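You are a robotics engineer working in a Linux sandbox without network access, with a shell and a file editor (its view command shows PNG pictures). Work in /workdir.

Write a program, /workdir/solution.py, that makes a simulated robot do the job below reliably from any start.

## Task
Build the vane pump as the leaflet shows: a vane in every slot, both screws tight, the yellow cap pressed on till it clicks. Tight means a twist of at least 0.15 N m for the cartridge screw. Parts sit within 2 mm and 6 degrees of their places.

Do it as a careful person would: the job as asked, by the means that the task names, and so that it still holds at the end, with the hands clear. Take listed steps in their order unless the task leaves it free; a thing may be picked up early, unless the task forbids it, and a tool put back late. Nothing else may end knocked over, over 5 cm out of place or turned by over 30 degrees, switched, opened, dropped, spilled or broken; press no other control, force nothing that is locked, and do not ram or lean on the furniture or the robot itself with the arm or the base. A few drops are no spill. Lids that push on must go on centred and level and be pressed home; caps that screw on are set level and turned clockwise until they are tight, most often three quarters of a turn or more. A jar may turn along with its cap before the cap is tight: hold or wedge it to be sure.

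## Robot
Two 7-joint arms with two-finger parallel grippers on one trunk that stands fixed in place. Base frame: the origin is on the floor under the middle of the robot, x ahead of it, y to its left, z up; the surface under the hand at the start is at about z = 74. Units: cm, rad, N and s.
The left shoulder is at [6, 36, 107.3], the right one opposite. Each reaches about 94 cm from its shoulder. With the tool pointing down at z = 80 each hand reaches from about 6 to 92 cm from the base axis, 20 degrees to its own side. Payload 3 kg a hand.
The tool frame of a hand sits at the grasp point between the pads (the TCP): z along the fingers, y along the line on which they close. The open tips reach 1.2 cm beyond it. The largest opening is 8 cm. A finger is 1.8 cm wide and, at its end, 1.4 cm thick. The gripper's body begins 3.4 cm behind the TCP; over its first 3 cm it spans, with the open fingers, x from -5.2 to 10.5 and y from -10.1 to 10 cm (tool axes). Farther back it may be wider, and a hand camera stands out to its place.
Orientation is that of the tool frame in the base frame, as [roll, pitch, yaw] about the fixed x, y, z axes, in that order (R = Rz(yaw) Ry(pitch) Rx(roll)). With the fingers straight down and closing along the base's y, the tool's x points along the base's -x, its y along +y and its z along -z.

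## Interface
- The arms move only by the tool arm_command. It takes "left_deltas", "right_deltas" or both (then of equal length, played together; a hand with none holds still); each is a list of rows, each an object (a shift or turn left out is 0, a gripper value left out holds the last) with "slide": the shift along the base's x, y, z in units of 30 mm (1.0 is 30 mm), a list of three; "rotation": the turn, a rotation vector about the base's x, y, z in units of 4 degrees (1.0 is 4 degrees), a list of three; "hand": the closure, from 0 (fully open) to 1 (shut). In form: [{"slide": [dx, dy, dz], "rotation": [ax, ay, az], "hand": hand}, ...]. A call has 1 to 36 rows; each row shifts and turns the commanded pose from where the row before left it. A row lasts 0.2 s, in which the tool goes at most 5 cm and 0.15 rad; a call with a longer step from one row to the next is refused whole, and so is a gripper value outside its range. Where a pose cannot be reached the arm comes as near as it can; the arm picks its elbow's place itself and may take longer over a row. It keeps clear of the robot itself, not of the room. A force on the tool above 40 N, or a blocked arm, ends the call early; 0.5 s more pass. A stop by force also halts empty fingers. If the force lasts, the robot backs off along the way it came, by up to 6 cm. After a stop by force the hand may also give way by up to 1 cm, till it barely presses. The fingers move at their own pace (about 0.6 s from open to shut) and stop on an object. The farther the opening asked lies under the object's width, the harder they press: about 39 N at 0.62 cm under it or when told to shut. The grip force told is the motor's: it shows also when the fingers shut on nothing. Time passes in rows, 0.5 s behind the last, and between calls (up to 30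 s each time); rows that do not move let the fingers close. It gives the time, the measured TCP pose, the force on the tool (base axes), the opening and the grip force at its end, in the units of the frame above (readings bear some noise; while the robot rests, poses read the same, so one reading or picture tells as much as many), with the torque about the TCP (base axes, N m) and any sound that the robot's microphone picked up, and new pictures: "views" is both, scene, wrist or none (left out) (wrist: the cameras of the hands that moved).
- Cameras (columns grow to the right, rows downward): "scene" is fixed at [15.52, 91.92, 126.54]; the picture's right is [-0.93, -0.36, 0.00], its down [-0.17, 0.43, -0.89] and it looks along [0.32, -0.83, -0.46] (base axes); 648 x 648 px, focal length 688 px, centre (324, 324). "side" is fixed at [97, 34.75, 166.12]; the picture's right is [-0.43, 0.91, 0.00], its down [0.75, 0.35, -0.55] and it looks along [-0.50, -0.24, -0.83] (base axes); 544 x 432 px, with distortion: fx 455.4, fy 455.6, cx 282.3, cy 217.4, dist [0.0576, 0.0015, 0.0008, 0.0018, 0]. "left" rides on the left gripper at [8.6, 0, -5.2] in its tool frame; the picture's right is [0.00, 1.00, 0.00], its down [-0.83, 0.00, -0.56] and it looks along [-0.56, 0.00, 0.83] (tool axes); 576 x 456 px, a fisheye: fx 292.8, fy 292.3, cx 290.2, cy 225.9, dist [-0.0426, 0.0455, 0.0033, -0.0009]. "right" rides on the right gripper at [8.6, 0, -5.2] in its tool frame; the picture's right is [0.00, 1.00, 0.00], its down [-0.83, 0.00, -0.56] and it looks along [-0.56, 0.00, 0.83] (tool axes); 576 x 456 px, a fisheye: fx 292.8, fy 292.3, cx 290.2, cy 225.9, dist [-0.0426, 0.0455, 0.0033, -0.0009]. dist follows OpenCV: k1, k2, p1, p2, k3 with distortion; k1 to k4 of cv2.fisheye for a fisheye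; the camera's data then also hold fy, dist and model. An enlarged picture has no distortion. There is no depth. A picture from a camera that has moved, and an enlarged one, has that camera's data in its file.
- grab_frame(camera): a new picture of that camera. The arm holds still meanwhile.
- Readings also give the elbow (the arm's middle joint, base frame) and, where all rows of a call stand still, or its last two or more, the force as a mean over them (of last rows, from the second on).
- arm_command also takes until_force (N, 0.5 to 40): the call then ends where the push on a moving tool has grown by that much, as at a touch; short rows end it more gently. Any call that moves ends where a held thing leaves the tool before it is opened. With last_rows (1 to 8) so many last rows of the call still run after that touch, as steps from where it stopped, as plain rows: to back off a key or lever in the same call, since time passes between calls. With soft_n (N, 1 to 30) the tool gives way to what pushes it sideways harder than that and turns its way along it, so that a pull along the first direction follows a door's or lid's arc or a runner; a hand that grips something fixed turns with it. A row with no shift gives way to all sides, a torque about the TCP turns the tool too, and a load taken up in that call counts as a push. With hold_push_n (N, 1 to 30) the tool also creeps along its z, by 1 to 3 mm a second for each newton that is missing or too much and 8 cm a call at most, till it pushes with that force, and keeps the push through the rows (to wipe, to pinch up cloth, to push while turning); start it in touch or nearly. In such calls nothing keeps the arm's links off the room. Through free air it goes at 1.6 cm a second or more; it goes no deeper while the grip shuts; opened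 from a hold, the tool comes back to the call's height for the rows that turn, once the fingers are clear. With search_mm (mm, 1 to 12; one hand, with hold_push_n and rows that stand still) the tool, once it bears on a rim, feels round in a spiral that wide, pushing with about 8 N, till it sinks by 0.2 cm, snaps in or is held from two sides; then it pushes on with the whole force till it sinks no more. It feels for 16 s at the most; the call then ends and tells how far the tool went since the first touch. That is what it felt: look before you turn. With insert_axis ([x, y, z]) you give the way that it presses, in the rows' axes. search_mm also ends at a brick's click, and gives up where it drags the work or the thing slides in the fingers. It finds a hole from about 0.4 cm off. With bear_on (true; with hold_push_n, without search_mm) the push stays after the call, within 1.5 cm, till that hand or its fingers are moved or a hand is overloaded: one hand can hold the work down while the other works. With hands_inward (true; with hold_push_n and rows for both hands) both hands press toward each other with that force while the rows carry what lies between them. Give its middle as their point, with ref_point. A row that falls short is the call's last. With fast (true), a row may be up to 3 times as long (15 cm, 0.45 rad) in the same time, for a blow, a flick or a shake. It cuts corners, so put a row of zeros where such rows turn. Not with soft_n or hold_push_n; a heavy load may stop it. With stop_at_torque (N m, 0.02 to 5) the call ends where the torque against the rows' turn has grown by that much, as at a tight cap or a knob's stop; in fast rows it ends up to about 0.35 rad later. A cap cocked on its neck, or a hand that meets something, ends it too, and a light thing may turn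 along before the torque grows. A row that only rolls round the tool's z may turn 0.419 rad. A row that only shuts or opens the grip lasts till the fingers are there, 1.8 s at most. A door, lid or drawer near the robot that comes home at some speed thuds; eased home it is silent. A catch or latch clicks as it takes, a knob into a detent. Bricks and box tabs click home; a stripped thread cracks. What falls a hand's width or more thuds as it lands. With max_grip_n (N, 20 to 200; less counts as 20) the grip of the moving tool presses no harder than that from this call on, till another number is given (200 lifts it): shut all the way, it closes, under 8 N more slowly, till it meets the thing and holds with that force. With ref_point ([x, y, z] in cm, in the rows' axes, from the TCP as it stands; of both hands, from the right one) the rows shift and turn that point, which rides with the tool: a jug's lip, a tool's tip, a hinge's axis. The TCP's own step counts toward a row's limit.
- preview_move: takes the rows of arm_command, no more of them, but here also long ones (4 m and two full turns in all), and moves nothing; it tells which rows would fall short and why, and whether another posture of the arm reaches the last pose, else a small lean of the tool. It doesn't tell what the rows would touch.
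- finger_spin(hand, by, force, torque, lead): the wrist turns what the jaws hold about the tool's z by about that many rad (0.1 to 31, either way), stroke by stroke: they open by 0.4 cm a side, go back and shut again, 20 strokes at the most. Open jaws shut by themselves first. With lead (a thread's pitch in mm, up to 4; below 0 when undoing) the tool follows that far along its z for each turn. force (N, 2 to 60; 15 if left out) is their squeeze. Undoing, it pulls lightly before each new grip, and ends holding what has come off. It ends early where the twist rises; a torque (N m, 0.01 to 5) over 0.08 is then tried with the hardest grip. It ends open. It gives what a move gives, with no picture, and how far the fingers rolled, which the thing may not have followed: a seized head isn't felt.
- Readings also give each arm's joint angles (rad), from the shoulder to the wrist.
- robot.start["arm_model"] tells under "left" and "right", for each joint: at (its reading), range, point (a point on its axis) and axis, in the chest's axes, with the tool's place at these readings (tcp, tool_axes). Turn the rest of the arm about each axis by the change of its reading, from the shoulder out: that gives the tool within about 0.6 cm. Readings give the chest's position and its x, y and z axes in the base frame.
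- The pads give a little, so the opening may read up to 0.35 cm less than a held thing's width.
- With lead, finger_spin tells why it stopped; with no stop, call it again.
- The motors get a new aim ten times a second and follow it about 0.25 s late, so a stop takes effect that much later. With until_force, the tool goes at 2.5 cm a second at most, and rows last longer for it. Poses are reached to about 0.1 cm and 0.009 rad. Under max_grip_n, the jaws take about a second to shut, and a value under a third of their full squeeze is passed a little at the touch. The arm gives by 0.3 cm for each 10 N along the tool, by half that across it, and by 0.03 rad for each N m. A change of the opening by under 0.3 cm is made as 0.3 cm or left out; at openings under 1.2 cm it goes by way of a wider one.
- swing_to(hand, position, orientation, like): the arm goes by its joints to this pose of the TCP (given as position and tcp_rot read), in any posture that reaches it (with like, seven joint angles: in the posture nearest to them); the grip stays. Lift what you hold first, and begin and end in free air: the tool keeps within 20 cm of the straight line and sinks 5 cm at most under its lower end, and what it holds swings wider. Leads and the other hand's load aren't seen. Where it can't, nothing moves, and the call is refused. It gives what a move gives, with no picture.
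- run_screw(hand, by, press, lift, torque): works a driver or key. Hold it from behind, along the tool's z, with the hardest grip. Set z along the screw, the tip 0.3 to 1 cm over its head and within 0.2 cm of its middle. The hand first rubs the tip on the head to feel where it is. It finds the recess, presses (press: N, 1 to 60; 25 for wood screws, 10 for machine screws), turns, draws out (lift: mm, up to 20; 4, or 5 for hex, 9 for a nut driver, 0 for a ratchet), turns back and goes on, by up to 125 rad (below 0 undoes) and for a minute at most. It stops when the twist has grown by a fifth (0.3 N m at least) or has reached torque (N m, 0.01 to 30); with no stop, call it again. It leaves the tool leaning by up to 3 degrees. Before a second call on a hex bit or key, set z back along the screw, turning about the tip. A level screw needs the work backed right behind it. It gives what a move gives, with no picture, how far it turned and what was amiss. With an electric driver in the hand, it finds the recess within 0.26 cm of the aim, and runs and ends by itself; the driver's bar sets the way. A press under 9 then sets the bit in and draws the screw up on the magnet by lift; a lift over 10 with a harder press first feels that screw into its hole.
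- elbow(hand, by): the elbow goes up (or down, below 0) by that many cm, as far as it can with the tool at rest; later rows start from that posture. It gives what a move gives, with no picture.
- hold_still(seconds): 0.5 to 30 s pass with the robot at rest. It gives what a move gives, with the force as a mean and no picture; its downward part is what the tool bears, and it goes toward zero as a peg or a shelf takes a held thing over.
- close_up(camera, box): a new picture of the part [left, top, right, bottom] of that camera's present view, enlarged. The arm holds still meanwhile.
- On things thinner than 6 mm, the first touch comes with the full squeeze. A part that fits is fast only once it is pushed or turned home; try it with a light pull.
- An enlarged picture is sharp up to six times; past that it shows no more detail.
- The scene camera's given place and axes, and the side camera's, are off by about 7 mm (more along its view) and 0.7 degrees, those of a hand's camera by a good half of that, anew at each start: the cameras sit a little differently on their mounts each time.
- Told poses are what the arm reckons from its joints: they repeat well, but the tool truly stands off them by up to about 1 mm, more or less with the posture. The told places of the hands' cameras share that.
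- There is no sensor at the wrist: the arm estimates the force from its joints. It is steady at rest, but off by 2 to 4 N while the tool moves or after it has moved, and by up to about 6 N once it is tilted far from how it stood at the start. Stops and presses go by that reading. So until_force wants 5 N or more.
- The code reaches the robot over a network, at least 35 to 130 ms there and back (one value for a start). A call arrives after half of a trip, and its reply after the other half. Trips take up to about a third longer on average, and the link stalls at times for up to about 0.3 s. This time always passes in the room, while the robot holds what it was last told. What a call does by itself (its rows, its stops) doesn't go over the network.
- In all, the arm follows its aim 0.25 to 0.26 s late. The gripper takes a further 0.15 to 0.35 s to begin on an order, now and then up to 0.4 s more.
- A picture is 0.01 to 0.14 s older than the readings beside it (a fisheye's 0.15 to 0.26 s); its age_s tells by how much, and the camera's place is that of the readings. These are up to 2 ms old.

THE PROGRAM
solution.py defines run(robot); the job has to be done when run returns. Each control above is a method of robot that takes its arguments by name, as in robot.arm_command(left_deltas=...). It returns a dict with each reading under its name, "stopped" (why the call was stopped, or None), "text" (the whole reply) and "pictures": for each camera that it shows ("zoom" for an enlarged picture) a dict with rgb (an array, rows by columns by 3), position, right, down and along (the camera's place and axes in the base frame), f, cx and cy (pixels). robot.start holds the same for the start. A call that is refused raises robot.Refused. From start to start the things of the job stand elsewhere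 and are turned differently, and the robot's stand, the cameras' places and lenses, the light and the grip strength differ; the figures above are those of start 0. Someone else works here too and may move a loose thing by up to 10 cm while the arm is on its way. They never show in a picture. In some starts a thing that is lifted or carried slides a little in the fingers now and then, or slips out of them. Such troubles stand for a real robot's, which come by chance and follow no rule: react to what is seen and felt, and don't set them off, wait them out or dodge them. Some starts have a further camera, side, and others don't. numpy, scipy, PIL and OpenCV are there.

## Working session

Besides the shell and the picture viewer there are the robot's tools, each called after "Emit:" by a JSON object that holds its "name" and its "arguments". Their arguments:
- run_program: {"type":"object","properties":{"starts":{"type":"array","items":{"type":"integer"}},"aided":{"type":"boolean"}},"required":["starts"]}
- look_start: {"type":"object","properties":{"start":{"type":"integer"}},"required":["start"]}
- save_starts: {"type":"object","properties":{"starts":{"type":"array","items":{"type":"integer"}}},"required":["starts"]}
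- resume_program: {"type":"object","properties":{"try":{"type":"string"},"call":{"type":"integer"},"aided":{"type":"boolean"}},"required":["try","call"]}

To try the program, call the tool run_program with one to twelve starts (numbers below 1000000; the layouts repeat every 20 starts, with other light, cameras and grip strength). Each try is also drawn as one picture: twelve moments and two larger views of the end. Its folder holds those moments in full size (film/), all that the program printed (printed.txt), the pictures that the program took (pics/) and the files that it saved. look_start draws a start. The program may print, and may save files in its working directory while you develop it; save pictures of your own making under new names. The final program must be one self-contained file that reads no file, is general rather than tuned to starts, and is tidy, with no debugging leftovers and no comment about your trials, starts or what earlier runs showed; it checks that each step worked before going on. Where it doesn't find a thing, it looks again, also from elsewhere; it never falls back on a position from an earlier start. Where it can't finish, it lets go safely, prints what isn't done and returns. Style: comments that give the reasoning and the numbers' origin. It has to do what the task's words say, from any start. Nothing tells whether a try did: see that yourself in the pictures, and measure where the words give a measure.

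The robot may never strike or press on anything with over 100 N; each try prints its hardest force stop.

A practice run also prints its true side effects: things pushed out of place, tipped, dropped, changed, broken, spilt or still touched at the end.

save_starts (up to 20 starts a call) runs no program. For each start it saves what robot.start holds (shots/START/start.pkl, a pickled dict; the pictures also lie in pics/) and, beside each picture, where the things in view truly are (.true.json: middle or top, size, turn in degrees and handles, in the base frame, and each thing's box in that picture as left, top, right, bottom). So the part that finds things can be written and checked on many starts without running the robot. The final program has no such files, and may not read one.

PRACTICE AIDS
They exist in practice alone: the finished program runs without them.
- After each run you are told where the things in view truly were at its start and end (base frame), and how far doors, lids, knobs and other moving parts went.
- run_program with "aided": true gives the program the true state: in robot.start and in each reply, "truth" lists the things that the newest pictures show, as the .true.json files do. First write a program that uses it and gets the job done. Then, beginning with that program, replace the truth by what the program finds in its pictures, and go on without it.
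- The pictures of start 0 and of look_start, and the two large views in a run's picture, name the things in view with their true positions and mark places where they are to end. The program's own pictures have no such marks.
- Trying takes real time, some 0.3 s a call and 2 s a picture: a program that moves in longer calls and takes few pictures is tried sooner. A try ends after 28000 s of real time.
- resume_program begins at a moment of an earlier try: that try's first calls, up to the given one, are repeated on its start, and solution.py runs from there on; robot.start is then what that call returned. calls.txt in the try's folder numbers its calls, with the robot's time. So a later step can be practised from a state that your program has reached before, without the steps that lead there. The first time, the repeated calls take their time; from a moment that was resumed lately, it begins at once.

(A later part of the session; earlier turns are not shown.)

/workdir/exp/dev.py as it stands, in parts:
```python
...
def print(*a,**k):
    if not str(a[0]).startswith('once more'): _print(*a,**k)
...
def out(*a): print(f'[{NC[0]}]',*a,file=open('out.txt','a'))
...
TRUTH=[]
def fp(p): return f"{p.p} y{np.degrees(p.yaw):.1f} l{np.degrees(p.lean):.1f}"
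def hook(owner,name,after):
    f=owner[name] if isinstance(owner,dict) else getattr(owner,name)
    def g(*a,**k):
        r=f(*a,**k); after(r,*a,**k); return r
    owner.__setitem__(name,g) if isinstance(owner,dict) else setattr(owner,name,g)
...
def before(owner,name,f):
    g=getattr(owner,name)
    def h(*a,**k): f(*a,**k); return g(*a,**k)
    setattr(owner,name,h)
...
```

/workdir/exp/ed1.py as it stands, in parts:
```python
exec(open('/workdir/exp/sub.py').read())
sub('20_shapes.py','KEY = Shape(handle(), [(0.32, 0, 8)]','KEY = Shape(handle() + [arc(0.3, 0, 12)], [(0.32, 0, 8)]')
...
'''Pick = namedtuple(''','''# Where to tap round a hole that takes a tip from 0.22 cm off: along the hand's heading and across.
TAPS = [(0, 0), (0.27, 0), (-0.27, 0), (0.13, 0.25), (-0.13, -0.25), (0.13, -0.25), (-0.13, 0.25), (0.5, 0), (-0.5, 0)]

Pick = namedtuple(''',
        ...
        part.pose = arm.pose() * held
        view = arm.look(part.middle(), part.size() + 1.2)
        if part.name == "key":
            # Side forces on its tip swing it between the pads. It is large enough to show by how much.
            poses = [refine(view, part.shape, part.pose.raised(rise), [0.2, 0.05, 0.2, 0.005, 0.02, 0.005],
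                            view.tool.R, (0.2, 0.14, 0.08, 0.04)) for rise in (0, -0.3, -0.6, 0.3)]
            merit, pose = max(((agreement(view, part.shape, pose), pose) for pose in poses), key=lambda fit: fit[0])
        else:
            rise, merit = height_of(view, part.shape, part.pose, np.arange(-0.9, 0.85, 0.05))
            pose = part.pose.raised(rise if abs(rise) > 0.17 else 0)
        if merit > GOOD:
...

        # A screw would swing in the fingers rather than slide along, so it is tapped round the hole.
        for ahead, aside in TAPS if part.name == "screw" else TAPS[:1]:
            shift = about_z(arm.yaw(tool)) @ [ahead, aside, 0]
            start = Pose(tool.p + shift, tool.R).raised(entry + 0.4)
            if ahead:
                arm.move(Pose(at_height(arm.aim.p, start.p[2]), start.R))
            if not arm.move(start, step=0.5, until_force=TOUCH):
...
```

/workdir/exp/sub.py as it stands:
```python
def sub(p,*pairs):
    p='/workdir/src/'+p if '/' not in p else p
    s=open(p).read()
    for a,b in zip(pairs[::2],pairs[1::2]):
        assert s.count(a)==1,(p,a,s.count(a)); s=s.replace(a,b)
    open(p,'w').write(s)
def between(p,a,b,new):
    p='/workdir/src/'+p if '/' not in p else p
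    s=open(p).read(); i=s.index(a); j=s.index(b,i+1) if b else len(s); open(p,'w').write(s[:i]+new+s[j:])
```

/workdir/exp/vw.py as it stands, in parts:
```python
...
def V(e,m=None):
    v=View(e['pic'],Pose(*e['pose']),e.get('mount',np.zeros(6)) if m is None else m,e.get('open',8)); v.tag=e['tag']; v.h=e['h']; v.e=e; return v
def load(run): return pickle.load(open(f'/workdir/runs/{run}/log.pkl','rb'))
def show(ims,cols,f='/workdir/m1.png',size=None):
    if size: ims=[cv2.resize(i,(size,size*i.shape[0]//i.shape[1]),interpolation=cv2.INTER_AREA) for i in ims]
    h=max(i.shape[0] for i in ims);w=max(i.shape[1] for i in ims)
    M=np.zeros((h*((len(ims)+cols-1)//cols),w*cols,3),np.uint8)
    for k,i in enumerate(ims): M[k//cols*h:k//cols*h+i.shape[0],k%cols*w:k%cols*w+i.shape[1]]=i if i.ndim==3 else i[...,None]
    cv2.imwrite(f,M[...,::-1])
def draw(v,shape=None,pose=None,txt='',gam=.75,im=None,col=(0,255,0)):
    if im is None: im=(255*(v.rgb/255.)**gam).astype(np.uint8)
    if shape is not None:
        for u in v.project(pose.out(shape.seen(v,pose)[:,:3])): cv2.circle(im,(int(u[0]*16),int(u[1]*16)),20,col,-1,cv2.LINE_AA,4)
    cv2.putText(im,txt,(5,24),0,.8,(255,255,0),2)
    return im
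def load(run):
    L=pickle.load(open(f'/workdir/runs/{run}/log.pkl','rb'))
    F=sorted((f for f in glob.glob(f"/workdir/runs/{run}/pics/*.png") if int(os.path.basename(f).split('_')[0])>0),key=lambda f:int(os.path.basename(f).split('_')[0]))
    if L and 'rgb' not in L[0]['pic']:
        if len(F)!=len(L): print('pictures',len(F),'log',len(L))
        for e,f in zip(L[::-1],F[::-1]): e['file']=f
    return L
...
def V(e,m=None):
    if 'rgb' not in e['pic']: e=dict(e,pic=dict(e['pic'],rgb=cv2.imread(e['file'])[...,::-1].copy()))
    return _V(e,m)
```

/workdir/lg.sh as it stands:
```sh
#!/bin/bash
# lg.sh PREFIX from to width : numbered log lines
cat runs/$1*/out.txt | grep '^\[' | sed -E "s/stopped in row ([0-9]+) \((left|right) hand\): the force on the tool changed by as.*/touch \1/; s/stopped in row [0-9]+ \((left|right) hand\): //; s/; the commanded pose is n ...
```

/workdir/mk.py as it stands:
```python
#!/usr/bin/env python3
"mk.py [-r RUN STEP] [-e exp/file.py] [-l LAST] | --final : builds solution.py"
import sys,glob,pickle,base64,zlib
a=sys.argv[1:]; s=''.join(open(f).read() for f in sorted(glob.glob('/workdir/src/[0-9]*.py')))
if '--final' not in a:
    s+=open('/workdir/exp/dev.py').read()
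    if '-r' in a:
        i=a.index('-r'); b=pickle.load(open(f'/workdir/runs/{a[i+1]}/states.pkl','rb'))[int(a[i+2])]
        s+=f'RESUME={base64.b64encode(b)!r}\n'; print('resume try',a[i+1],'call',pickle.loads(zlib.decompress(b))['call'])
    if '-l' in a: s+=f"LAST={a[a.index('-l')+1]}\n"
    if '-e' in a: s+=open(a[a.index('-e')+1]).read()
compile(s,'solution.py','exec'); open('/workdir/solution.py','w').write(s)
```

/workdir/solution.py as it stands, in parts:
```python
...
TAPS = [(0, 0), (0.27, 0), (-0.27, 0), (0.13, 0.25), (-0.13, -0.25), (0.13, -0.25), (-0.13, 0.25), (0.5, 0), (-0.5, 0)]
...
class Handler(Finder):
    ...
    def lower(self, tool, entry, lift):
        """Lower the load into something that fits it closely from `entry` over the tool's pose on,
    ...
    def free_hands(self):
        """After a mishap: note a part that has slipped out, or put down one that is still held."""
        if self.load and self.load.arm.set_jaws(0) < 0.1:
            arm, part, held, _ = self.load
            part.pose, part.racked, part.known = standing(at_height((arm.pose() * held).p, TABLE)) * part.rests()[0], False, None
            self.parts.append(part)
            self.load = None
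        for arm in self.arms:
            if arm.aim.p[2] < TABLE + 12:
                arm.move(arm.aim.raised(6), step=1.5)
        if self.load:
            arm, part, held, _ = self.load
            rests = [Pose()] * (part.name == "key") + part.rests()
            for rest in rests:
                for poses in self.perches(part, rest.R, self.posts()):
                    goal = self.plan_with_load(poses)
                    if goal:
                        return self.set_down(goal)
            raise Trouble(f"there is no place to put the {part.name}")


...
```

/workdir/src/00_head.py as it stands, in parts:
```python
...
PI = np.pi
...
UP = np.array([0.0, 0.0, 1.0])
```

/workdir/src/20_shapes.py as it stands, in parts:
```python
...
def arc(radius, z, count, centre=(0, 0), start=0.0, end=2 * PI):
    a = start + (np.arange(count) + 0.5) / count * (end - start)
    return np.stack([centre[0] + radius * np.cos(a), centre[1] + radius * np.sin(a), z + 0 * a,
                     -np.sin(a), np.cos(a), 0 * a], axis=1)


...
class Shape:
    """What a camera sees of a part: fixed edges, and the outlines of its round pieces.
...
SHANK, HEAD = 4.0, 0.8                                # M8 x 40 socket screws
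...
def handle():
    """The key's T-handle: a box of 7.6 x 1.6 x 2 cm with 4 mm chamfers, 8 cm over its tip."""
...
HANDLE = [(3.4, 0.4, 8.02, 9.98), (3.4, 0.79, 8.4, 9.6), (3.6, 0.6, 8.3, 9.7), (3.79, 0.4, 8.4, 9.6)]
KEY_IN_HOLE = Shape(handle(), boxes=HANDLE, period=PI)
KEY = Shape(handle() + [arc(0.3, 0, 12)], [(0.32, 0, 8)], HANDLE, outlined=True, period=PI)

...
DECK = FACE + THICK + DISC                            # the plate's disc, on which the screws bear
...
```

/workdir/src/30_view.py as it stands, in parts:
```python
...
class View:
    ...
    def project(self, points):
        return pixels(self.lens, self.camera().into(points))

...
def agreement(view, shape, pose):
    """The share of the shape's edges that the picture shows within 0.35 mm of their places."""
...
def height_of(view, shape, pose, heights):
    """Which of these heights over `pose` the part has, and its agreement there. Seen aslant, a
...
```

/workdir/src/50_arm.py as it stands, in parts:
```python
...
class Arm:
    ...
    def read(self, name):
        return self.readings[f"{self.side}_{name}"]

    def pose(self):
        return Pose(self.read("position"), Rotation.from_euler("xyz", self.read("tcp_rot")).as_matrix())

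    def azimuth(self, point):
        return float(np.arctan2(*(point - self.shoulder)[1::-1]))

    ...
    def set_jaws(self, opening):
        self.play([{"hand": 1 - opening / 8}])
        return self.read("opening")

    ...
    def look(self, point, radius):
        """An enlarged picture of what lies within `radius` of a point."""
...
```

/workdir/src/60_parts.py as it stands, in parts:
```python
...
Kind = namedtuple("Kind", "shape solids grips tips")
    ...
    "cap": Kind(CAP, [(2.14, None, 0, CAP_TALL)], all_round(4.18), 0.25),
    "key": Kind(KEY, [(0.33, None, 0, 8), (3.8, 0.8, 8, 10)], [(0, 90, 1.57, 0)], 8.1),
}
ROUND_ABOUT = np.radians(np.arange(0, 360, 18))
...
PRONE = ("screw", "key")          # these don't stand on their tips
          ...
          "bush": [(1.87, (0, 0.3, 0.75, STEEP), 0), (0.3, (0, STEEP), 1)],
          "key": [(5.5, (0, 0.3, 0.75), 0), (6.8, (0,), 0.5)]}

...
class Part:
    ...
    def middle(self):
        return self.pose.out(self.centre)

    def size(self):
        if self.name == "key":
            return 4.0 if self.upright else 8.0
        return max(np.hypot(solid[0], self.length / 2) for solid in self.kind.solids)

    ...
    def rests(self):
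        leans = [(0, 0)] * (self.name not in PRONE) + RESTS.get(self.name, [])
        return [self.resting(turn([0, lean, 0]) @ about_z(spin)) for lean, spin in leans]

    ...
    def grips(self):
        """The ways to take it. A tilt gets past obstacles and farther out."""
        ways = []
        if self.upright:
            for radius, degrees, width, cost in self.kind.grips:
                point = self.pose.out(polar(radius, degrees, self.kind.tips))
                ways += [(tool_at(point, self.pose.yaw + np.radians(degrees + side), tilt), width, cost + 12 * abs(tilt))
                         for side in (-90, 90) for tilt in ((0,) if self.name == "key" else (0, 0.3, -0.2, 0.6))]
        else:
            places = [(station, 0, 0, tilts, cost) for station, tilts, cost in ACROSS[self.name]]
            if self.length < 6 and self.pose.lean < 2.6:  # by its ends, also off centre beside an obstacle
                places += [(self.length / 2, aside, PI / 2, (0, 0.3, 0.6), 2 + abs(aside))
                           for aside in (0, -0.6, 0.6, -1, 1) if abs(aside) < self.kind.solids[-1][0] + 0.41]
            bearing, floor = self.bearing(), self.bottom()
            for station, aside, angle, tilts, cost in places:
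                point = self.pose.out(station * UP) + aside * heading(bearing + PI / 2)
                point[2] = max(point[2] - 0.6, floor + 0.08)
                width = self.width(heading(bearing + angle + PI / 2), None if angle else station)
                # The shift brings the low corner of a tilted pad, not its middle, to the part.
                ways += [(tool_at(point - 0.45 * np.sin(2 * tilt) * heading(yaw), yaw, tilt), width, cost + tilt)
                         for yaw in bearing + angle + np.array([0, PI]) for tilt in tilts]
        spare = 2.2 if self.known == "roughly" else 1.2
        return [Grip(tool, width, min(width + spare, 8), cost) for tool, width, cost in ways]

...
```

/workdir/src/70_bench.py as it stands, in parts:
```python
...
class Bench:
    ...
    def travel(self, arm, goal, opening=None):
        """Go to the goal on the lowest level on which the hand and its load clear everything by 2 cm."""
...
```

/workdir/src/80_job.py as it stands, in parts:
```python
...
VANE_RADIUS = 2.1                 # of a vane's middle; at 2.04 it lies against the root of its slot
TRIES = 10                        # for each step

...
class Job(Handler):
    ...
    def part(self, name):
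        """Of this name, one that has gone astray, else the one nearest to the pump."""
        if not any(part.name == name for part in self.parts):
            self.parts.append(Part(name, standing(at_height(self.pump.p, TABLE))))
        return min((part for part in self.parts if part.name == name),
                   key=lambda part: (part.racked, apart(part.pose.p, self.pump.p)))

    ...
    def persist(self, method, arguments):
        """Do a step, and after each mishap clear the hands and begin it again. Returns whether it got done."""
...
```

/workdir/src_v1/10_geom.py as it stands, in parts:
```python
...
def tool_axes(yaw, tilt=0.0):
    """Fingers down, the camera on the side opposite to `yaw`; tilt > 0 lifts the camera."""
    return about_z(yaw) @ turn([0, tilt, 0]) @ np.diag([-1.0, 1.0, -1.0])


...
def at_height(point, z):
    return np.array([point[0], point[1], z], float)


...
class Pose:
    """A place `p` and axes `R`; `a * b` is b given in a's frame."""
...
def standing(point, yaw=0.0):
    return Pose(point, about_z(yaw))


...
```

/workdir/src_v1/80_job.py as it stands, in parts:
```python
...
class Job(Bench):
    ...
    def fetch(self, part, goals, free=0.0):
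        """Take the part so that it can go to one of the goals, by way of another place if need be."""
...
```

```bash
cd /workdir; cat src/75_hunt.py; ./lg.sh 033_start38 968 980 170 14
```

```text
# ---------------------------------------------------------------- looking for a part that isn't where it was

FINE = 0.125                      # cm per cell; a vane on its edge is three cells wide
WARM = ("plate", "bush", "cap", "key")


def overlap(view, part):
    """How well the part's silhouette matches the loose stuff at and round it, 0 to 1."""
    inside = np.zeros(view.stuff.shape, np.uint8)
    for solid in part.kind.solids:
        cv2.fillConvexPoly(inside, cv2.convexHull(view.project(part.pose.out(corners(solid))).astype(np.int32)), 1)
    near = cv2.distanceTransform(1 - inside, cv2.DIST_L2, 3) < 0.4 * view.pixels_per_cm(part.pose.p)
    return float((view.stuff * inside).sum() / max((np.maximum(view.stuff, inside) * near).sum(), 1))


class Finder(Bench):

    def bolts(self):
        """The racks' bolts and the holes in the pump's flange, which look like a pin from above."""
        points = [rack.out([side * (10.35 if index else 9.1), 0, 0])
                  for index, rack in enumerate(self.racks) for side in (-1, 1)]
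        points += [self.pump.out([side * 6.35, 0, 0]) for side in (-1, 1)]
        return [(x, y, 0.5, TABLE + 1) for x, y, _ in points]

    def strays(self, view, part):
        """Poses (x along the longer side) of patches that are no known thing, and have about the
        part's size and colour."""
        maps, eye, level = view.colours, view.camera().p, TABLE + 0.5
        grid = flat_grid(at_height(eye, level), min(34, 1.2 * (eye[2] - TABLE)), FINE)
        patches = ((view.sample(view.stuff, grid) > 0.5) & on_map(self.area, grid)).astype(np.uint8)
        for x, y, radius, top in self.other_posts(part) + self.bolts():
            if top < eye[2] - 5:
                scale = (eye[2] - level) / (eye[2] - top)
                ends = [tuple(np.rint((np.array([y, x]) - eye[1::-1]) * s / FINE + len(grid) // 2).astype(int).tolist())
                        for s in (1, scale)]
                cv2.line(patches, *ends, 0, int(2 * (radius * scale + 0.35) / FINE))
        # Thin seams show where two colours meet. Patches cut by the picture's rim can't be judged.
        patches = cv2.morphologyEx(patches, cv2.MORPH_OPEN, np.ones((3, 3), np.uint8))
        unseen = ~in_sight(view, grid)
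        unseen[[0, -1]] = unseen[:, [0, -1]] = True
        count, labels, stats, _ = cv2.connectedComponentsWithStats(patches | unseen)
        areas = [cv2.contourArea(cv2.convexHull(rest.out(part.outline())[:, :2].astype(np.float32)))
                 for rest in part.rests()]
        warmth, found = view.sample(maps["warm"] + maps["orange"], grid), []
        for label in range(1, count):
            if max(0.25 * min(areas), 0.6) < stats[label, cv2.CC_STAT_AREA] * FINE ** 2 < 3 * max(areas):
                patch = labels == label
                if not unseen[patch].any() and (warmth[patch].mean() > 0.3) == (part.name in WARM):
                    axis = np.linalg.eigh(np.cov(grid[patch][:, :2].T))[1][:, 1]
                    found.append(standing(at_height(grid[patch].mean(axis=0), TABLE), np.arctan2(axis[1], axis[0])))
        return found

    def sockets(self, name):
        """Where parts of this name can stand in a rack. The key fits the pins' holes, too."""
        if name == "vane":
            return [rack * Pose(place) for rack in self.racks[1:] for place in VANE_PLACES]
        holes = [self.racks[0] * Pose(place) for place in PIN_PLACES]
        return {"pin": holes, "key": [self.holder] + holes}.get(name, [])

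    def floors(self, part, point, within):
        """The heights of what the part could rest on within that distance of a point."""
        loose = [post for other in self.parts if other is not part and not other.racked for post in other.posts()]
        fixed = [post for post in map(tuple, self.posts(without=part)) if post not in loose]
        heights = set()
        for place in [point] + [point + within * heading(angle) for angle in ROUND_ABOUT[::2]]:
            # A loose thing may have been moved, and a ring is hollow: the bench counts there, too.
            for posts in (fixed, fixed + loose):
                under = [top for x, y, radius, top in posts if radius > 0.9 and apart((x, y), place) < radius]
                heights.add(round(max(under, default=TABLE), 2))
        return np.array(sorted(heights))

    def inspect(self, part, point):
        """A close look for the part near this point, in each way that it can rest. What fits from
        above is checked aslant, which tells a hole from a top, and one height from another."""
        arm = self.nearer_arm(point)
        view = self.look_down(arm, point, part.size() + 2.5)
        guesses = [(Part(part.name, standing(at_height(point, floor), part.pose.yaw) * rest), 2.2)
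                   for floor in self.floors(part, point, 2.2) for rest in part.rests()]
        guesses += [(Part(part.name, Pose(socket.p, part.pose.R if part.racked else socket.R), racked=True),
                     2.2 if part.name == "key" else 0.7)
                    for socket in self.sockets(part.name) if apart(socket.p, point) < 2.5]
        fits = []
        for guess, span in guesses:
            guess.pose, merit = locate(view, guess.shape, guess.pose, span)
            covers = overlap(view, guess)
            note_guess(view, guess, merit, covers)
            taken = any(other is not part and other.name == part.name and apart(other.middle(), guess.middle()) < 0.9
                        for other in self.parts)
            borne = guess.racked or np.min(abs(self.floors(part, guess.middle(), 0.5) - guess.bottom())) < 0.1
            if merit > GOOD and covers > 0.35 and borne and not taken:
                fits.append((merit + covers, guess))
        if fits:
            likeliest = max(fits, key=lambda fit: fit[0])[1]
            aslant, best = self.look_down(arm, likeliest.middle(), part.size() + 2, 14, aslant=True), 0
            for score, guess in fits:
                pose, merit = locate(aslant, guess.shape, guess.pose, 0.5, 0.05)
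                shift = apart(pose.p, guess.pose.p)
                note_guess(aslant, guess, merit, -shift)
                if merit > GOOD and shift < 0.4 and score + merit - shift > best:
                    best = score + merit - shift
                    part.pose, part.racked, part.known = guess.pose, guess.racked, "exactly"
        return view

    def candidates(self, part, last, stage):
        """Where to look: where it was last, then at strays round that place, then at any on the bench."""
        if stage == 0:
            return [last]
        if stage == 1:
            views = [self.look_down(self.nearer_arm(last), at_height(last, TABLE), 18, 26)]
        else:
            views = self.survey(wider=stage > 2)
        places = [pose.p + 0.5 * UP for view in views for pose in self.strays(view, part)]
        return sorted(places, key=lambda place: apart(place, last))

    def find(self, part):
        last, checked, patches = part.middle(), [], []
        for stage in range(4):
            for point in self.candidates(part, last, stage):
                if len(checked) > 5 * stage:
                    break
                if part.failures_at(point) > 5 or any(apart(point, other) < 1.5 for other in checked):
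                    continue
                checked.append(point)
                view = self.inspect(part, point)
                if part.known:
                    if not part.upright and part.failures_at(point) > 2:
                        part.known = "roughly"
                    return
                patches += [pose for pose in self.strays(view, part) if apart(pose.p, point) < 2]
            if patches and stage > 1:
                # It shows, but fits no resting pose: it leans on something.
                lying = [rest for rest in part.rests() if 1 < rest.lean < 2] + part.rests()
                part.pose, part.racked, part.known = patches[0] * lying[0], False, "roughly"
                return
        raise Trouble(f"the {part.name} is nowhere to be seen")

    def find_body(self, shape):
        """Find the pump anew by its red flange. Both ways round it looks alike; the nearer turn is taken."""
        view = self.look_down(self.nearer_arm(self.pump.p) if not self.load else self.load.arm, self.pump.p, 24, 28)
        top = np.median(shape.edges[0][:, 2]) * UP
        for place in [self.pump.p] + [spot.pose.p for spot in spots(view, ["body"])]:
            view = self.look_down(self.nearer_arm(place) if not self.load else self.load.arm, place + top, 9)
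            pose, merit = locate(view, shape, standing(place, self.pump.yaw), 5)
            if merit > GOOD:
                self.pump = pose
                return
        raise Trouble("the pump is nowhere to be seen")


def note_guess(view, part, merit, covers):
    pass
[968] l n10 {uf8} t=1844.0 p=[ 46.5 -41.05 81.9 ] e=[-0.04 -0.05 1.42] r=[-2 6 1] F=[-0.9, -1.3, 2.2] o=0.55 STOP touch 8
[969] l n6 {uf16} t=1845.8 p=[ 46.47 -40.93 80.48] e=[-0.07 0.07 0. ] r=[-1 1 1] F=[-3.3, -2.3, 4.6] o=0.5
[970] l n1 t=1847.3 p=[ 46.58 -40.89 80.41] e=[ 0.04 0.11 -0.07] r=[ 0 -7 0] F=[-0.7, -2.0, 2.6] o=1.2
[971] l n5 t=1848.8 p=[ 45.11 -39.41 85.53] e=[ 0. 0.15 -0.15] r=[ 0 -6 -2] F=[-1.7, -3.5, 2.3] o=1.2
[972] l n4 t=1850.2 p=[ 45.17 -39.45 91.58] e=[ 0.06 0.11 -0.1 ] r=[ 1 -7 -1] F=[-0.9, -1.9, 0.9] o=1.2
[973] l n5 t=1851.8 p=[ 45.1 -39.41 110.95] e=[-0.01 0.15 -0.05] r=[ 1 -7 -1] F=[-2.7, -2.6, 0.8] o=1.2
[974] l n36 t=1859.5 p=[ 36.42 60.98 110.96] e=[ 4.42 -1.02 -0.04] r=[ 25 -39 -80] F=[0.5, -1.1, 1.3] o=1.2
[975] l n2 t=1860.5 p=[ 31.97 62.12 110.96] e=[-0.03 0.12 -0.04] r=[ 2 -5 -3] F=[-1.1, -1.6, -0.3] o=1.2
[976] r n11 t=1863.4 p=[ 52.61 -42.16 92.87] e=[ 0.01 0.1 -0.07] r=[-2 -7 -4] F=[2.1, 1.1, 0.9] o=1.25
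[978] locate#978 KEY [ 54.4 -37.38 74.33] y-41.3 l86.7 d=[13.78 10.49 0. ] q=0.37
[978] guess#978 key racked=False mid=[ 48.47 -44.13 74.86] lean=87 q=0.37 cover=0.26
[978] locate#978 KEY [ 53.9 -37.44 76.68] y-41.9 l86.7 d=[13.27 10.42 0. ] q=0.20
[978] guess#978 key racked=False mid=[ 47.9 -44.13 77.21] lean=87 q=0.20 cover=0.22
[978] locate#978 KEY_IN_HOLE [ 48.45 -39.62 74.6 ] y90.9 l0.1 d=[1.41 1.96 0. ] q=0.31
```

```bash
cd /workdir; ls shots/0/pics; python3 - <<'E'
import json,glob
for f in glob.glob('shots/0/pics/*scene*.true.json'):
    d=json.load(open(f)); T=d['things'] if isinstance(d,dict) else d
    for t in T:
        if 'key' in str(t.get('name')).lower() or 'rack' in str(t.get('name')).lower(): print(t)
E
cat src/70_bench.py; sed -n 100,124p src/20_shapes.py | grep -A8 "def handle"
```

```text
000_left.json
000_left.png
000_left.true.json
000_right.json
000_right.png
000_right.true.json
000_scene.json
000_scene.png
000_scene.true.json
000_side.json
000_side.png
000_side.true.json


# ---------------------------------------------------------------- the bench and the two arms over it

HIGH = TABLE + 39                 # over everything on the bench, the leaflet too
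VANE_PLACES = [(x, 0, 0.5) for x in 4.2 * np.arange(-2, 3)]          # feet, in a rack's frame
PIN_PLACES = [(x, 0, 0.6) for x in 4.4 * np.arange(-1.5, 2)]
PIN_RACK_TOP, HOLDER_TOP = 2.35, 3.6
STOCK = {"body": 1, "rack": 3, "key": 1, "plate": 1, "ring": 1, "rotor": 1, "cap": 1, "bush": 1, "screw": 2}
GOOD = 0.45                       # a true fit agrees by 0.55 to 1, a false one of a large part by under 0.3

# What a hand holds: `held` is the part's pose in the tool's frame.
Load = namedtuple("Load", "arm part held width")


class Bench:
    """What stands where, and moves that keep clear of it."""

    def __init__(self, robot):
        self.readings = dict(robot.start)
        self.arms = [Arm(robot, self.readings, side) for side in ("left", "right")]
        self.postures = [(arm.aim, arm.read("joint angles")) for arm in self.arms]
        self.pump, self.fitted = None, []         # the body's pose; (name, pose in its frame) of what is on it
        self.parts, self.load = [], None
        self.racks, self.leaflet, self.holder = [], None, None
        self.edge, self.area = None, None

    # -------- obstacles

    def rack_posts(self):
        posts = []
        for index, rack in enumerate(self.racks):
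            half, radius, top = (8.6, 1.05, 1.7) if index else (7.0, 1.4, PIN_RACK_TOP)
            rows = [(x, radius, top) for x in np.linspace(-half, half, 25)]
            rows += [(side * (half + 1.9), 0.9, 0.7) for side in (-1, 1)]             # lugs with bolts
            posts += [(*rack.out([x, 0, 0])[:2], radius, TABLE + top) for x, radius, top in rows]
        return posts

    def flange_posts(self):
        rows = [(0, 4.9)] + [(side * x, radius) for side in (-1, 1) for x, radius in ((2.2, 3.9), (4.2, 2.8), (6.1, 1.8))]
        return [(*self.pump.out([x, 0, 0])[:2], radius, TABLE + 1.5) for x, radius in rows] if self.pump else []

    def other_posts(self, without=None):
        posts = [post for part in self.parts if part is not without for post in part.posts()]
        if self.pump:
            posts += [(*self.pump.p[:2], radius, TABLE + top) for radius, _, top in [(4.5, 0, FACE)] + SHAFT]
            posts += [post for name, seat in self.fitted for post in Part(name, self.pump * seat).posts()]
        if self.holder:
            posts.append((*self.holder.p[:2], 2.6, TABLE + HOLDER_TOP))
        if self.leaflet:
            board = block((1, LEAFLET_DEEP), (-LEAFLET_WIDE / 2 + 0.5, LEAFLET_WIDE / 2 - 0.5), (0, 0), (10, 22, 1))
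            posts += [(*self.leaflet.out(p)[:2], 1.4, TABLE + p[0] / LEAFLET_DEEP * LEAFLET_TALL + 0.5) for p in board]
        return posts

    def posts(self, without=None):
        """Everything on the bench as upright cylinders (x, y, radius, top)."""
        back = [(self.edge + BACK + 8, y, 8, HIGH - 4) for y in range(-80, 81, 4)]
        return np.array(self.rack_posts() + self.flange_posts() + self.other_posts(without) + back)

    # -------- moving

    def carried(self, arm):
        """Points on what this hand holds, in tool axes."""
        holds = self.load and self.load.arm is arm
        return self.load.held.out(self.load.part.outline()) if holds else np.zeros((0, 3))

    def park(self, arm):
        goal = Pose([32, 62 * arm.sign, HIGH - 2], tool_axes(0.7 * arm.sign))
        if np.linalg.norm(arm.aim.p - goal.p) > 2:
            arm.move(Pose(at_height(arm.aim.p, HIGH - 2), arm.aim.R))
            arm.move(goal)

    def unwind(self, arm):
        """Bring an arm whose elbow has got into a corner back to the posture that it began in."""
        pose, joints = self.postures[arm.sign < 0]
        arm.move(Pose(at_height(arm.aim.p, HIGH), arm.aim.R))
        arm.call("swing_to", hand=arm.side, position=at_height(pose.p, HIGH).tolist(),
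                 orientation=Rotation.from_matrix(pose.R).as_euler("xyz").tolist(), like=list(joints))
        arm.aim = arm.pose()

    def travel(self, arm, goal, opening=None):
        """Go to the goal on the lowest level on which the hand and its load clear everything by 2 cm."""
        self.park(self.arms[arm.sign > 0])
        posts = self.posts()
        points = np.vstack([*hand_points(max(arm.read("opening"), opening or 0)), self.carried(arm)])

        def clear(pose):
            return min(clearance(posts, pose.out(points)), pose.out(points)[:, 2].min() - TABLE) > 2

        for last in (False, True):
            for z in np.append(np.arange(min(arm.aim.p[2], goal.p[2]), HIGH, 2.5), HIGH):
                ends = [pose.raised(max(z - pose.p[2], 0)) for pose in (arm.aim, goal)]
                if all(map(clear, arm.track(*ends, 2.0))):
                    break
            if arm.move(*ends, goal, opening=opening):
                return
            if self.readings["stopped"]:
                raise Trouble(self.readings["stopped"])
            if last:
                arm.missed.append(goal)
                raise Trouble(f"the {arm.side} arm doesn't get where it is sent")
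            self.unwind(arm)

    # -------- looking

    def survey(self, wider):
        """Wide pictures of the whole bench; the wider round also looks from other places."""
        places = [(48, 44, 0.3), (64, 44, 0.1), (64, 14, 0.1), (48, 14, 0.3)]
        if wider:
            places += [(38, 26, 0.3), (56, 0, 0.2), (70, 28, 0.1), (60, 58, 0.1), (38, 56, 0.3)]
        views = []
        for arm in self.arms:
            self.park(self.arms[arm.sign > 0])
            arm.move(Pose(at_height(arm.aim.p, HIGH), arm.aim.R))
            for x, y, tilt in places:
                arm.move(Pose([x, y * arm.sign, HIGH], tool_axes(0, tilt)))
                views.append(arm.look_round())
        return views

    def take_stock(self, views):
        """Note what the survey shows. Returns whether that is everything."""
        bench, other = bench_map(views)
        self.leaflet = find_leaflet(bench, other)
        self.edge, self.area = work_area(bench)
        found = [spot for view in views for spot in spots(view, SPOTS) if on_map(self.area, spot.pose.p)]
        found = sort_out(found, STOCK)
        # The pins' rack is the short one: 16.4 cm against 19.
        self.racks = [spot.pose for spot in sorted(found, key=lambda spot: spot.length) if spot.kind == "rack"]
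        self.parts = []
        for spot in found:
            if spot.kind == "body":
                self.pump = self.pump or spot.pose
            elif spot.kind == "key":
                self.holder = spot.pose.raised(RACKED["key"][1])
                self.parts.append(Part("key", self.holder, racked=True))
            elif spot.kind in KINDS:
                part = Part(spot.kind, spot.pose)
                part.pose = spot.pose * part.rests()[0]
                self.parts.append(part)
        return len(found) == sum(STOCK.values())

    def look_down(self, arm, point, radius, height=17.0, aslant=False):
        """An enlarged picture from nearly straight above, or aslant from a side with a free sight,
        as far as the arm can take that."""
        posts, azimuth, poses = self.posts(), arm.azimuth(point), []
        height += self.carried(arm)[:, 2].max(initial=0)
        slants = [(0, 8), (0, 16), (0, 0)] if aslant else [(0.3, 0), (0, 0), (0, 8), (0, 16)]
        for lift, (tilt, back), turned in product((0, 6, 12), slants, (0, 0.7, -0.7, 1.4, -1.4, 2.1, -2.1)):
            R = tool_axes(azimuth + turned, tilt)
            eye = point + (height + lift) * UP - (1 + back + 10 * (0.3 - tilt)) * heading(azimuth + turned)
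            pose = Pose(eye - R @ CAMERA.p, R)
            if arm.reaches(pose) and room_for(posts, pose, 8) > 1:
                if not aslant or clearance(posts, np.linspace(point, eye, 30)[5:]) > 0.8:
                    poses = [pose]
                    break
                poses.append(pose)
        if not poses:
            raise Trouble("there is no place to look from")
        self.travel(arm, poses[0])
        return arm.look(point, radius)

    def nearer_arm(self, point):
        return min(self.arms, key=lambda arm: apart(arm.shoulder, point))

    def calibrate(self, arm):
        """Measure the camera's mount: a known part has to come out in one place, seen from all sides,
        from far and from near. The body serves best; an arm that is far from it takes plate or ring."""
        targets = [(BODY, self.pump, FACE, 0)]
        targets += [(part.shape, part.pose, THICK, 10) for part in self.parts if part.name in ("plate", "ring")]
        shape, pose, top, _ = min(targets, key=lambda t: max(apart(arm.shoulder, t[1].p), 60) + t[3])
        # Till the mount is known, the part may seem a centimetre higher or lower than it is.
        view = self.look_down(arm, pose.out(top * UP), 11)
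        pose, merit = max((locate(view, shape, pose.raised(off), 6, rise=0.5) for off in (0, -0.5, 0.5, -1, 1)),
                          key=lambda fit: fit[1])
        views, poses, posts = [], [], self.posts()
        point, azimuth = at_height(pose.p, TABLE + top), arm.azimuth(pose.p)
        for yaw, height, aside in ((0, 16, (4, 6, 0)), (1.5, 8, (0, 0, 0)), (0, 5.5, (0, 0, 0)),
                                   (-1.5, 8, (0, 0, 0)), (-2.4, 15, (2, -6, 0)), (-3.0, 7, (0, 0, 0))):
            yaw = azimuth + yaw * arm.sign
            tools = [Pose(point + (height + lift) * UP + about_z(yaw) @ aside - shy * heading(azimuth), tool_axes(yaw))
                     for shy in (0, 3, 6) for lift in (0, 3, 6)]
            tool = next((t for t in tools if arm.reaches(t) and room_for(posts, t, 8) > 0.5), None)
            if tool is not None and merit > 0.4:
                self.travel(arm, tool)
                view = arm.look(point, 6.5)
                guesses = [standing(at_height(point, pose.p[2] + off), pose.yaw) for off in (0, -0.4, 0.4)]
                seen, agrees = max((locate(view, shape, guess, 2.2, 0.05, rise=0.5) for guess in guesses),
                                   key=lambda fit: fit[1])
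                if agrees > 0.4:
                    pose = seen
                    views.append(view)
                    poses.append(seen)
        if len(views) < 4:
            raise Trouble("the part to measure the camera on wasn't seen")
        pose, scatter = fit_mount(views, shape, poses)
        if scatter > 0.3:
            arm.mount[:] = 0
            raise Trouble("the part to measure the camera on has moved")
        if shape is BODY:
            self.pump = pose

    def find_racked(self):
        """Measure each rack by what stands in it. A vane stands in every place of their two racks;
        of the pins' four holes two are empty, and the rack's blue tells a hole from a pin's top."""
        for index, rack in enumerate(self.racks):
            name, places, count = ("vane", VANE_PLACES, 5) if index else ("pin", PIN_PLACES, 2)
            view, found = self.look_down(self.nearer_arm(rack.p), rack.out(3 * UP), 10, 20), []
            for place in places:
                part = Part(name, rack * Pose(place), racked=True)
                pose, merit = locate(view, part.shape, part.pose, 1.4, 0.05)
                blue = view.sample(view.colours["blue"], flat_grid(pose.out(part.length * UP), 0.1, 0.1)).mean()
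                found.append((merit - blue, place, pose.p - part.pose.p))
            _, filled, shifts = zip(*sorted(found, key=lambda fit: -fit[0])[:count])
            self.racks[index] = Pose(rack.p + np.median(shifts, axis=0), rack.R)
            self.parts += [Part(name, self.racks[index] * Pose(place), True, "exactly") for place in filled]
        key = next(part for part in self.parts if part.name == "key")
        pose, merit = locate(self.look_down(self.nearer_arm(key.pose.p), key.middle(), 6.5), key.shape, key.pose, 2.2)
        if merit > GOOD:
            self.holder = key.pose = pose

    def prepare(self):
        self.pump = None
        views = self.survey(wider=False)
        if not self.take_stock(views):
            views += self.survey(wider=True)
            self.take_stock(views)
        if self.pump is None or self.holder is None or len(self.racks) < 3:
            raise Trouble("the body, the key or a rack wasn't seen")
        for arm in self.arms[::-1]:
            if not arm.mount.any():
                self.calibrate(arm)
        self.take_stock(views)
        self.find_racked()
def handle():
    """The key's T-handle: a box of 7.6 x 1.6 x 2 cm with 4 mm chamfers, 8 cm over its tip."""
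    edges = rectangle(3.4, 0.4, 10, (14, 3)) + rectangle(3.4, 0.4, 8, (14, 3))
    corners = [(3.4, 0.8), (3.8, 0.4), (3.8, -0.4), (3.4, -0.8)]
    corners += [(-x, -y) for x, y in corners]
    for a, b in zip(corners, corners[1:] + corners[:1]):
        edges += [line((*a, z), (*b, z), int(2 + 1.8 * apart(a, b))) for z in (8.4, 9.6)]
        edges.append(line((*a, 8.4), (*a, 9.6), 3))
    return edges
```

```bash
cd /workdir; python3 - <<'E'
import json,glob
d=json.load(open('shots/0/pics/000_side.true.json')); T=d['things'] if isinstance(d,dict) else d
print([t.get('name') or t.keys() for t in T]); print([t for t in T if 'key' in str(t).lower() or 'driver' in str(t).lower()][:2])
E
ls runs/033_start38; tail -5 runs/033_start38/printed.txt | cut -c1-300
```

```text
['vane pump body', 'locating pin', 'locating pin', 'cam ring', 'slotted rotor', 'vane', 'vane', 'vane', 'vane', 'vane', 'vane', 'vane', 'vane', 'vane', 'vane', 'pressure plate']
[]
calls.txt
film
film.png
log.pkl
out.txt
pics
printed.txt
solution.py
states.pkl
GAVE UP 19 tightening
```

```bash
cd /workdir; cat > exp/k1.py <<'E'
exec(open('/workdir/exp/vw.py').read())
L={e['n']:e for e in load('033_start38')}
K2=Shape(handle()+[arc(.3,0,12),arc(.66,6.75,16)],[(.32,0,6.7),(.7,6.8,8)],HANDLE,outlined=True,period=PI)
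ims=[]
for n in (940,787,805):
    e=L[n]; v=V(e); f=e['fits'][0]; p=Pose(*f[2])
    im=draw(v,K2,p,str(n)); u=v.project(p.out(np.array([[0,0,7.]])))[0].astype(int)
    ims.append(cv2.resize(im[max(u[1]-90,0):u[1]+90,u[0]-90:u[0]+90],(480,480),interpolation=cv2.INTER_CUBIC))
    print(n,agreement(v,KEY,p),agreement(v,K2,p))
show(ims,3)
E
timeout 100 python3 exp/k1.py
```

```text
940 0.606918215751648 0.6069658398628235
787 0.6827195882797241 0.7369109392166138
805 0.7530769109725952 0.7744925618171692
```

View /workdir/m1.png

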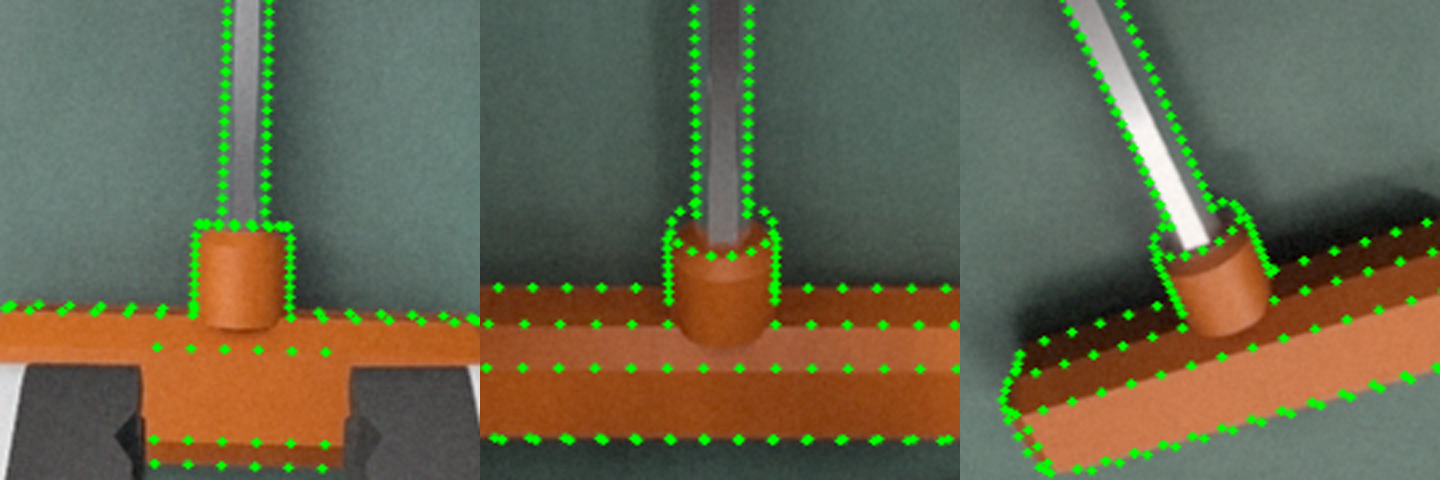

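```bash
cd /workdir
python3 - <<'E'
exec(open('exp/sub.py').read())
sub('src/20_shapes.py','KEY = Shape(handle() + [arc(0.3, 0, 12)], [(0.32, 0, 8)], HANDLE, outlined=True, period=PI)',
'KEY = Shape(handle() + [arc(0.3, 0, 12), arc(0.65, 6.95, 16)], [(0.32, 0, 6.85), (0.65, 6.95, 8)], HANDLE,\n            outlined=True, period=PI)')
sub('src/60_parts.py','Kind(KEY, [(0.33, None, 0, 8), (3.8, 0.8, 8, 10)]','Kind(KEY, [(0.33, None, 0, 6.85), (0.65, None, 6.85, 8), (3.8, 0.8, 8, 10)]',
'"key": [(5.5, (0, 0.3, 0.75), 0), (6.8, (0,), 0.5)]}','"key": [(5.2, (0, 0.3, 0.75), 0), (3.5, (0, 0.3), 1)]}',
'''            if self.length < 6 and self.pose.lean < 2.6:  # by its ends, also off centre beside an obstacle
''','''            if self.name == "key":                        # by an end of its handle
                places += [(9, aside, PI / 2, (0, 0.3), 2) for aside in (-2.6, 2.6)]
            elif self.pose.lean < 2.6:                    # by its ends, also off centre beside an obstacle
''',
'None if angle else station)','None if angle and self.name != "key" else station)')
sub('src/78_handle.py','''        view = arm.look(part.middle(), part.size() + 1.2)
        if part.name == "key":
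            # Side forces on its tip swing it between the pads. It is large enough to show by how much.
''','''        if part.name == "key":
            # Side forces on its tip swing it between the pads. Tip and handle together show by how much.
            view = arm.look(part.pose.out(4.5 * UP), 6.2)
''','''        else:
            rise, merit = height_of(view, part.shape, part.pose, np.arange(-0.9''','''        else:
            view = arm.look(part.middle(), part.size() + 1.2)
            rise, merit = height_of(view, part.shape, part.pose, np.arange(-0.9''',
'''        # A screw would swing in the fingers rather than slide along, so it is tapped round the hole.
        for ahead, aside in TAPS if part.name == "screw" else TAPS[:1]:
''','''        # Screw and key would swing in the fingers rather than slide along, so they are tapped round the hole.
        for count, (ahead, aside) in enumerate(TAPS if part.name in PRONE else TAPS[:1]):
''','''            if ahead:
''','''            if count:
''',
'''TAPS = [(0, 0), (0.27, 0), (-0.27, 0), (0.13, 0.25), (-0.13, -0.25), (0.13, -0.25), (-0.13, 0.25), (0.5, 0), (-0.5, 0)]''',
'''TAPS = [(0, 0), (0.27, 0), (-0.27, 0), (0.13, 0.25), (-0.13, -0.25), (0.13, -0.25), (-0.13, 0.25),
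        (0.5, 0), (-0.5, 0), (0, 0)]''',
'rests = [Pose()] * (part.name == "key") + part.rests()\n            for rest in rests:','for rest in part.rests() + [Pose()] * (part.name == "key"):')
sub('src/80_job.py','TRIES = 10 ','TRIES = 15 ')
E
cat > exp/key.py <<'E'
def _tr(r,j):
    if j.load.part.name=='key':
        k=[t for t in TRUTH if 'key' in t['name'].lower()]
        p=j.load.arm.pose()*j.load.held
        out('  TRUTH',k,'told mid',p.out(5*UP),'tip',p.p,'axis',np.round(p.R[:,2],3))
hook(Job,'measure_hold',_tr)
before(Job,'measure_hold',lambda j: j.load.part.name=='key' and out('  before',j.load.held.p,'tip',(j.load.arm.pose()*j.load.held).p))
def EXPERIMENT(job):
    job.persist(job.prepare,()); job.to_tighten=[]
    rng=np.random.default_rng(int(abs(job.pump.p[0]*1e4)))
    out('holder',fp(job.holder),[t for t in TRUTH if 'key' in t['name'].lower()])
    for k in range(3):
        out('=== cycle',k,job.readings['time_s'])
        key=job.part('key')
        def go():
            job.fetch(key,[standing(job.pump.out((DECK+HEAD)*UP),y) for y in ROUND_ABOUT])
            arm=job.load.arm
            t=rng.uniform(.0,.6); p=job.holder.p*(1-t)+job.pump.p*t+np.append(rng.normal(0,3,2),0)
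            job.travel(arm,Pose(at_height(p,93),tool_axes(arm.azimuth(p)+rng.uniform(-.8,.8))))
            arm.set_jaws(3); out('DROP key',arm.pose().p)
        if not job.persist(go,()): break
        if not job.persist(job.tighten,()): out('GAVE UP'); print('GAVE UP'); break
    out('=== END',job.readings['time_s'])
E
./mk.py -e exp/key.py; timeout 200 python3 exp/o8.py 2>&1 | tail -5
```

```text
Traceback (most recent call last):
  File "/workdir/exp/o8.py", line 9, in <module>
    rng=np.random.default_rng(int(sys.argv[1])); fails=[]; N=0
                                  ~~~~~~~~^^^
IndexError: list index out of range
```

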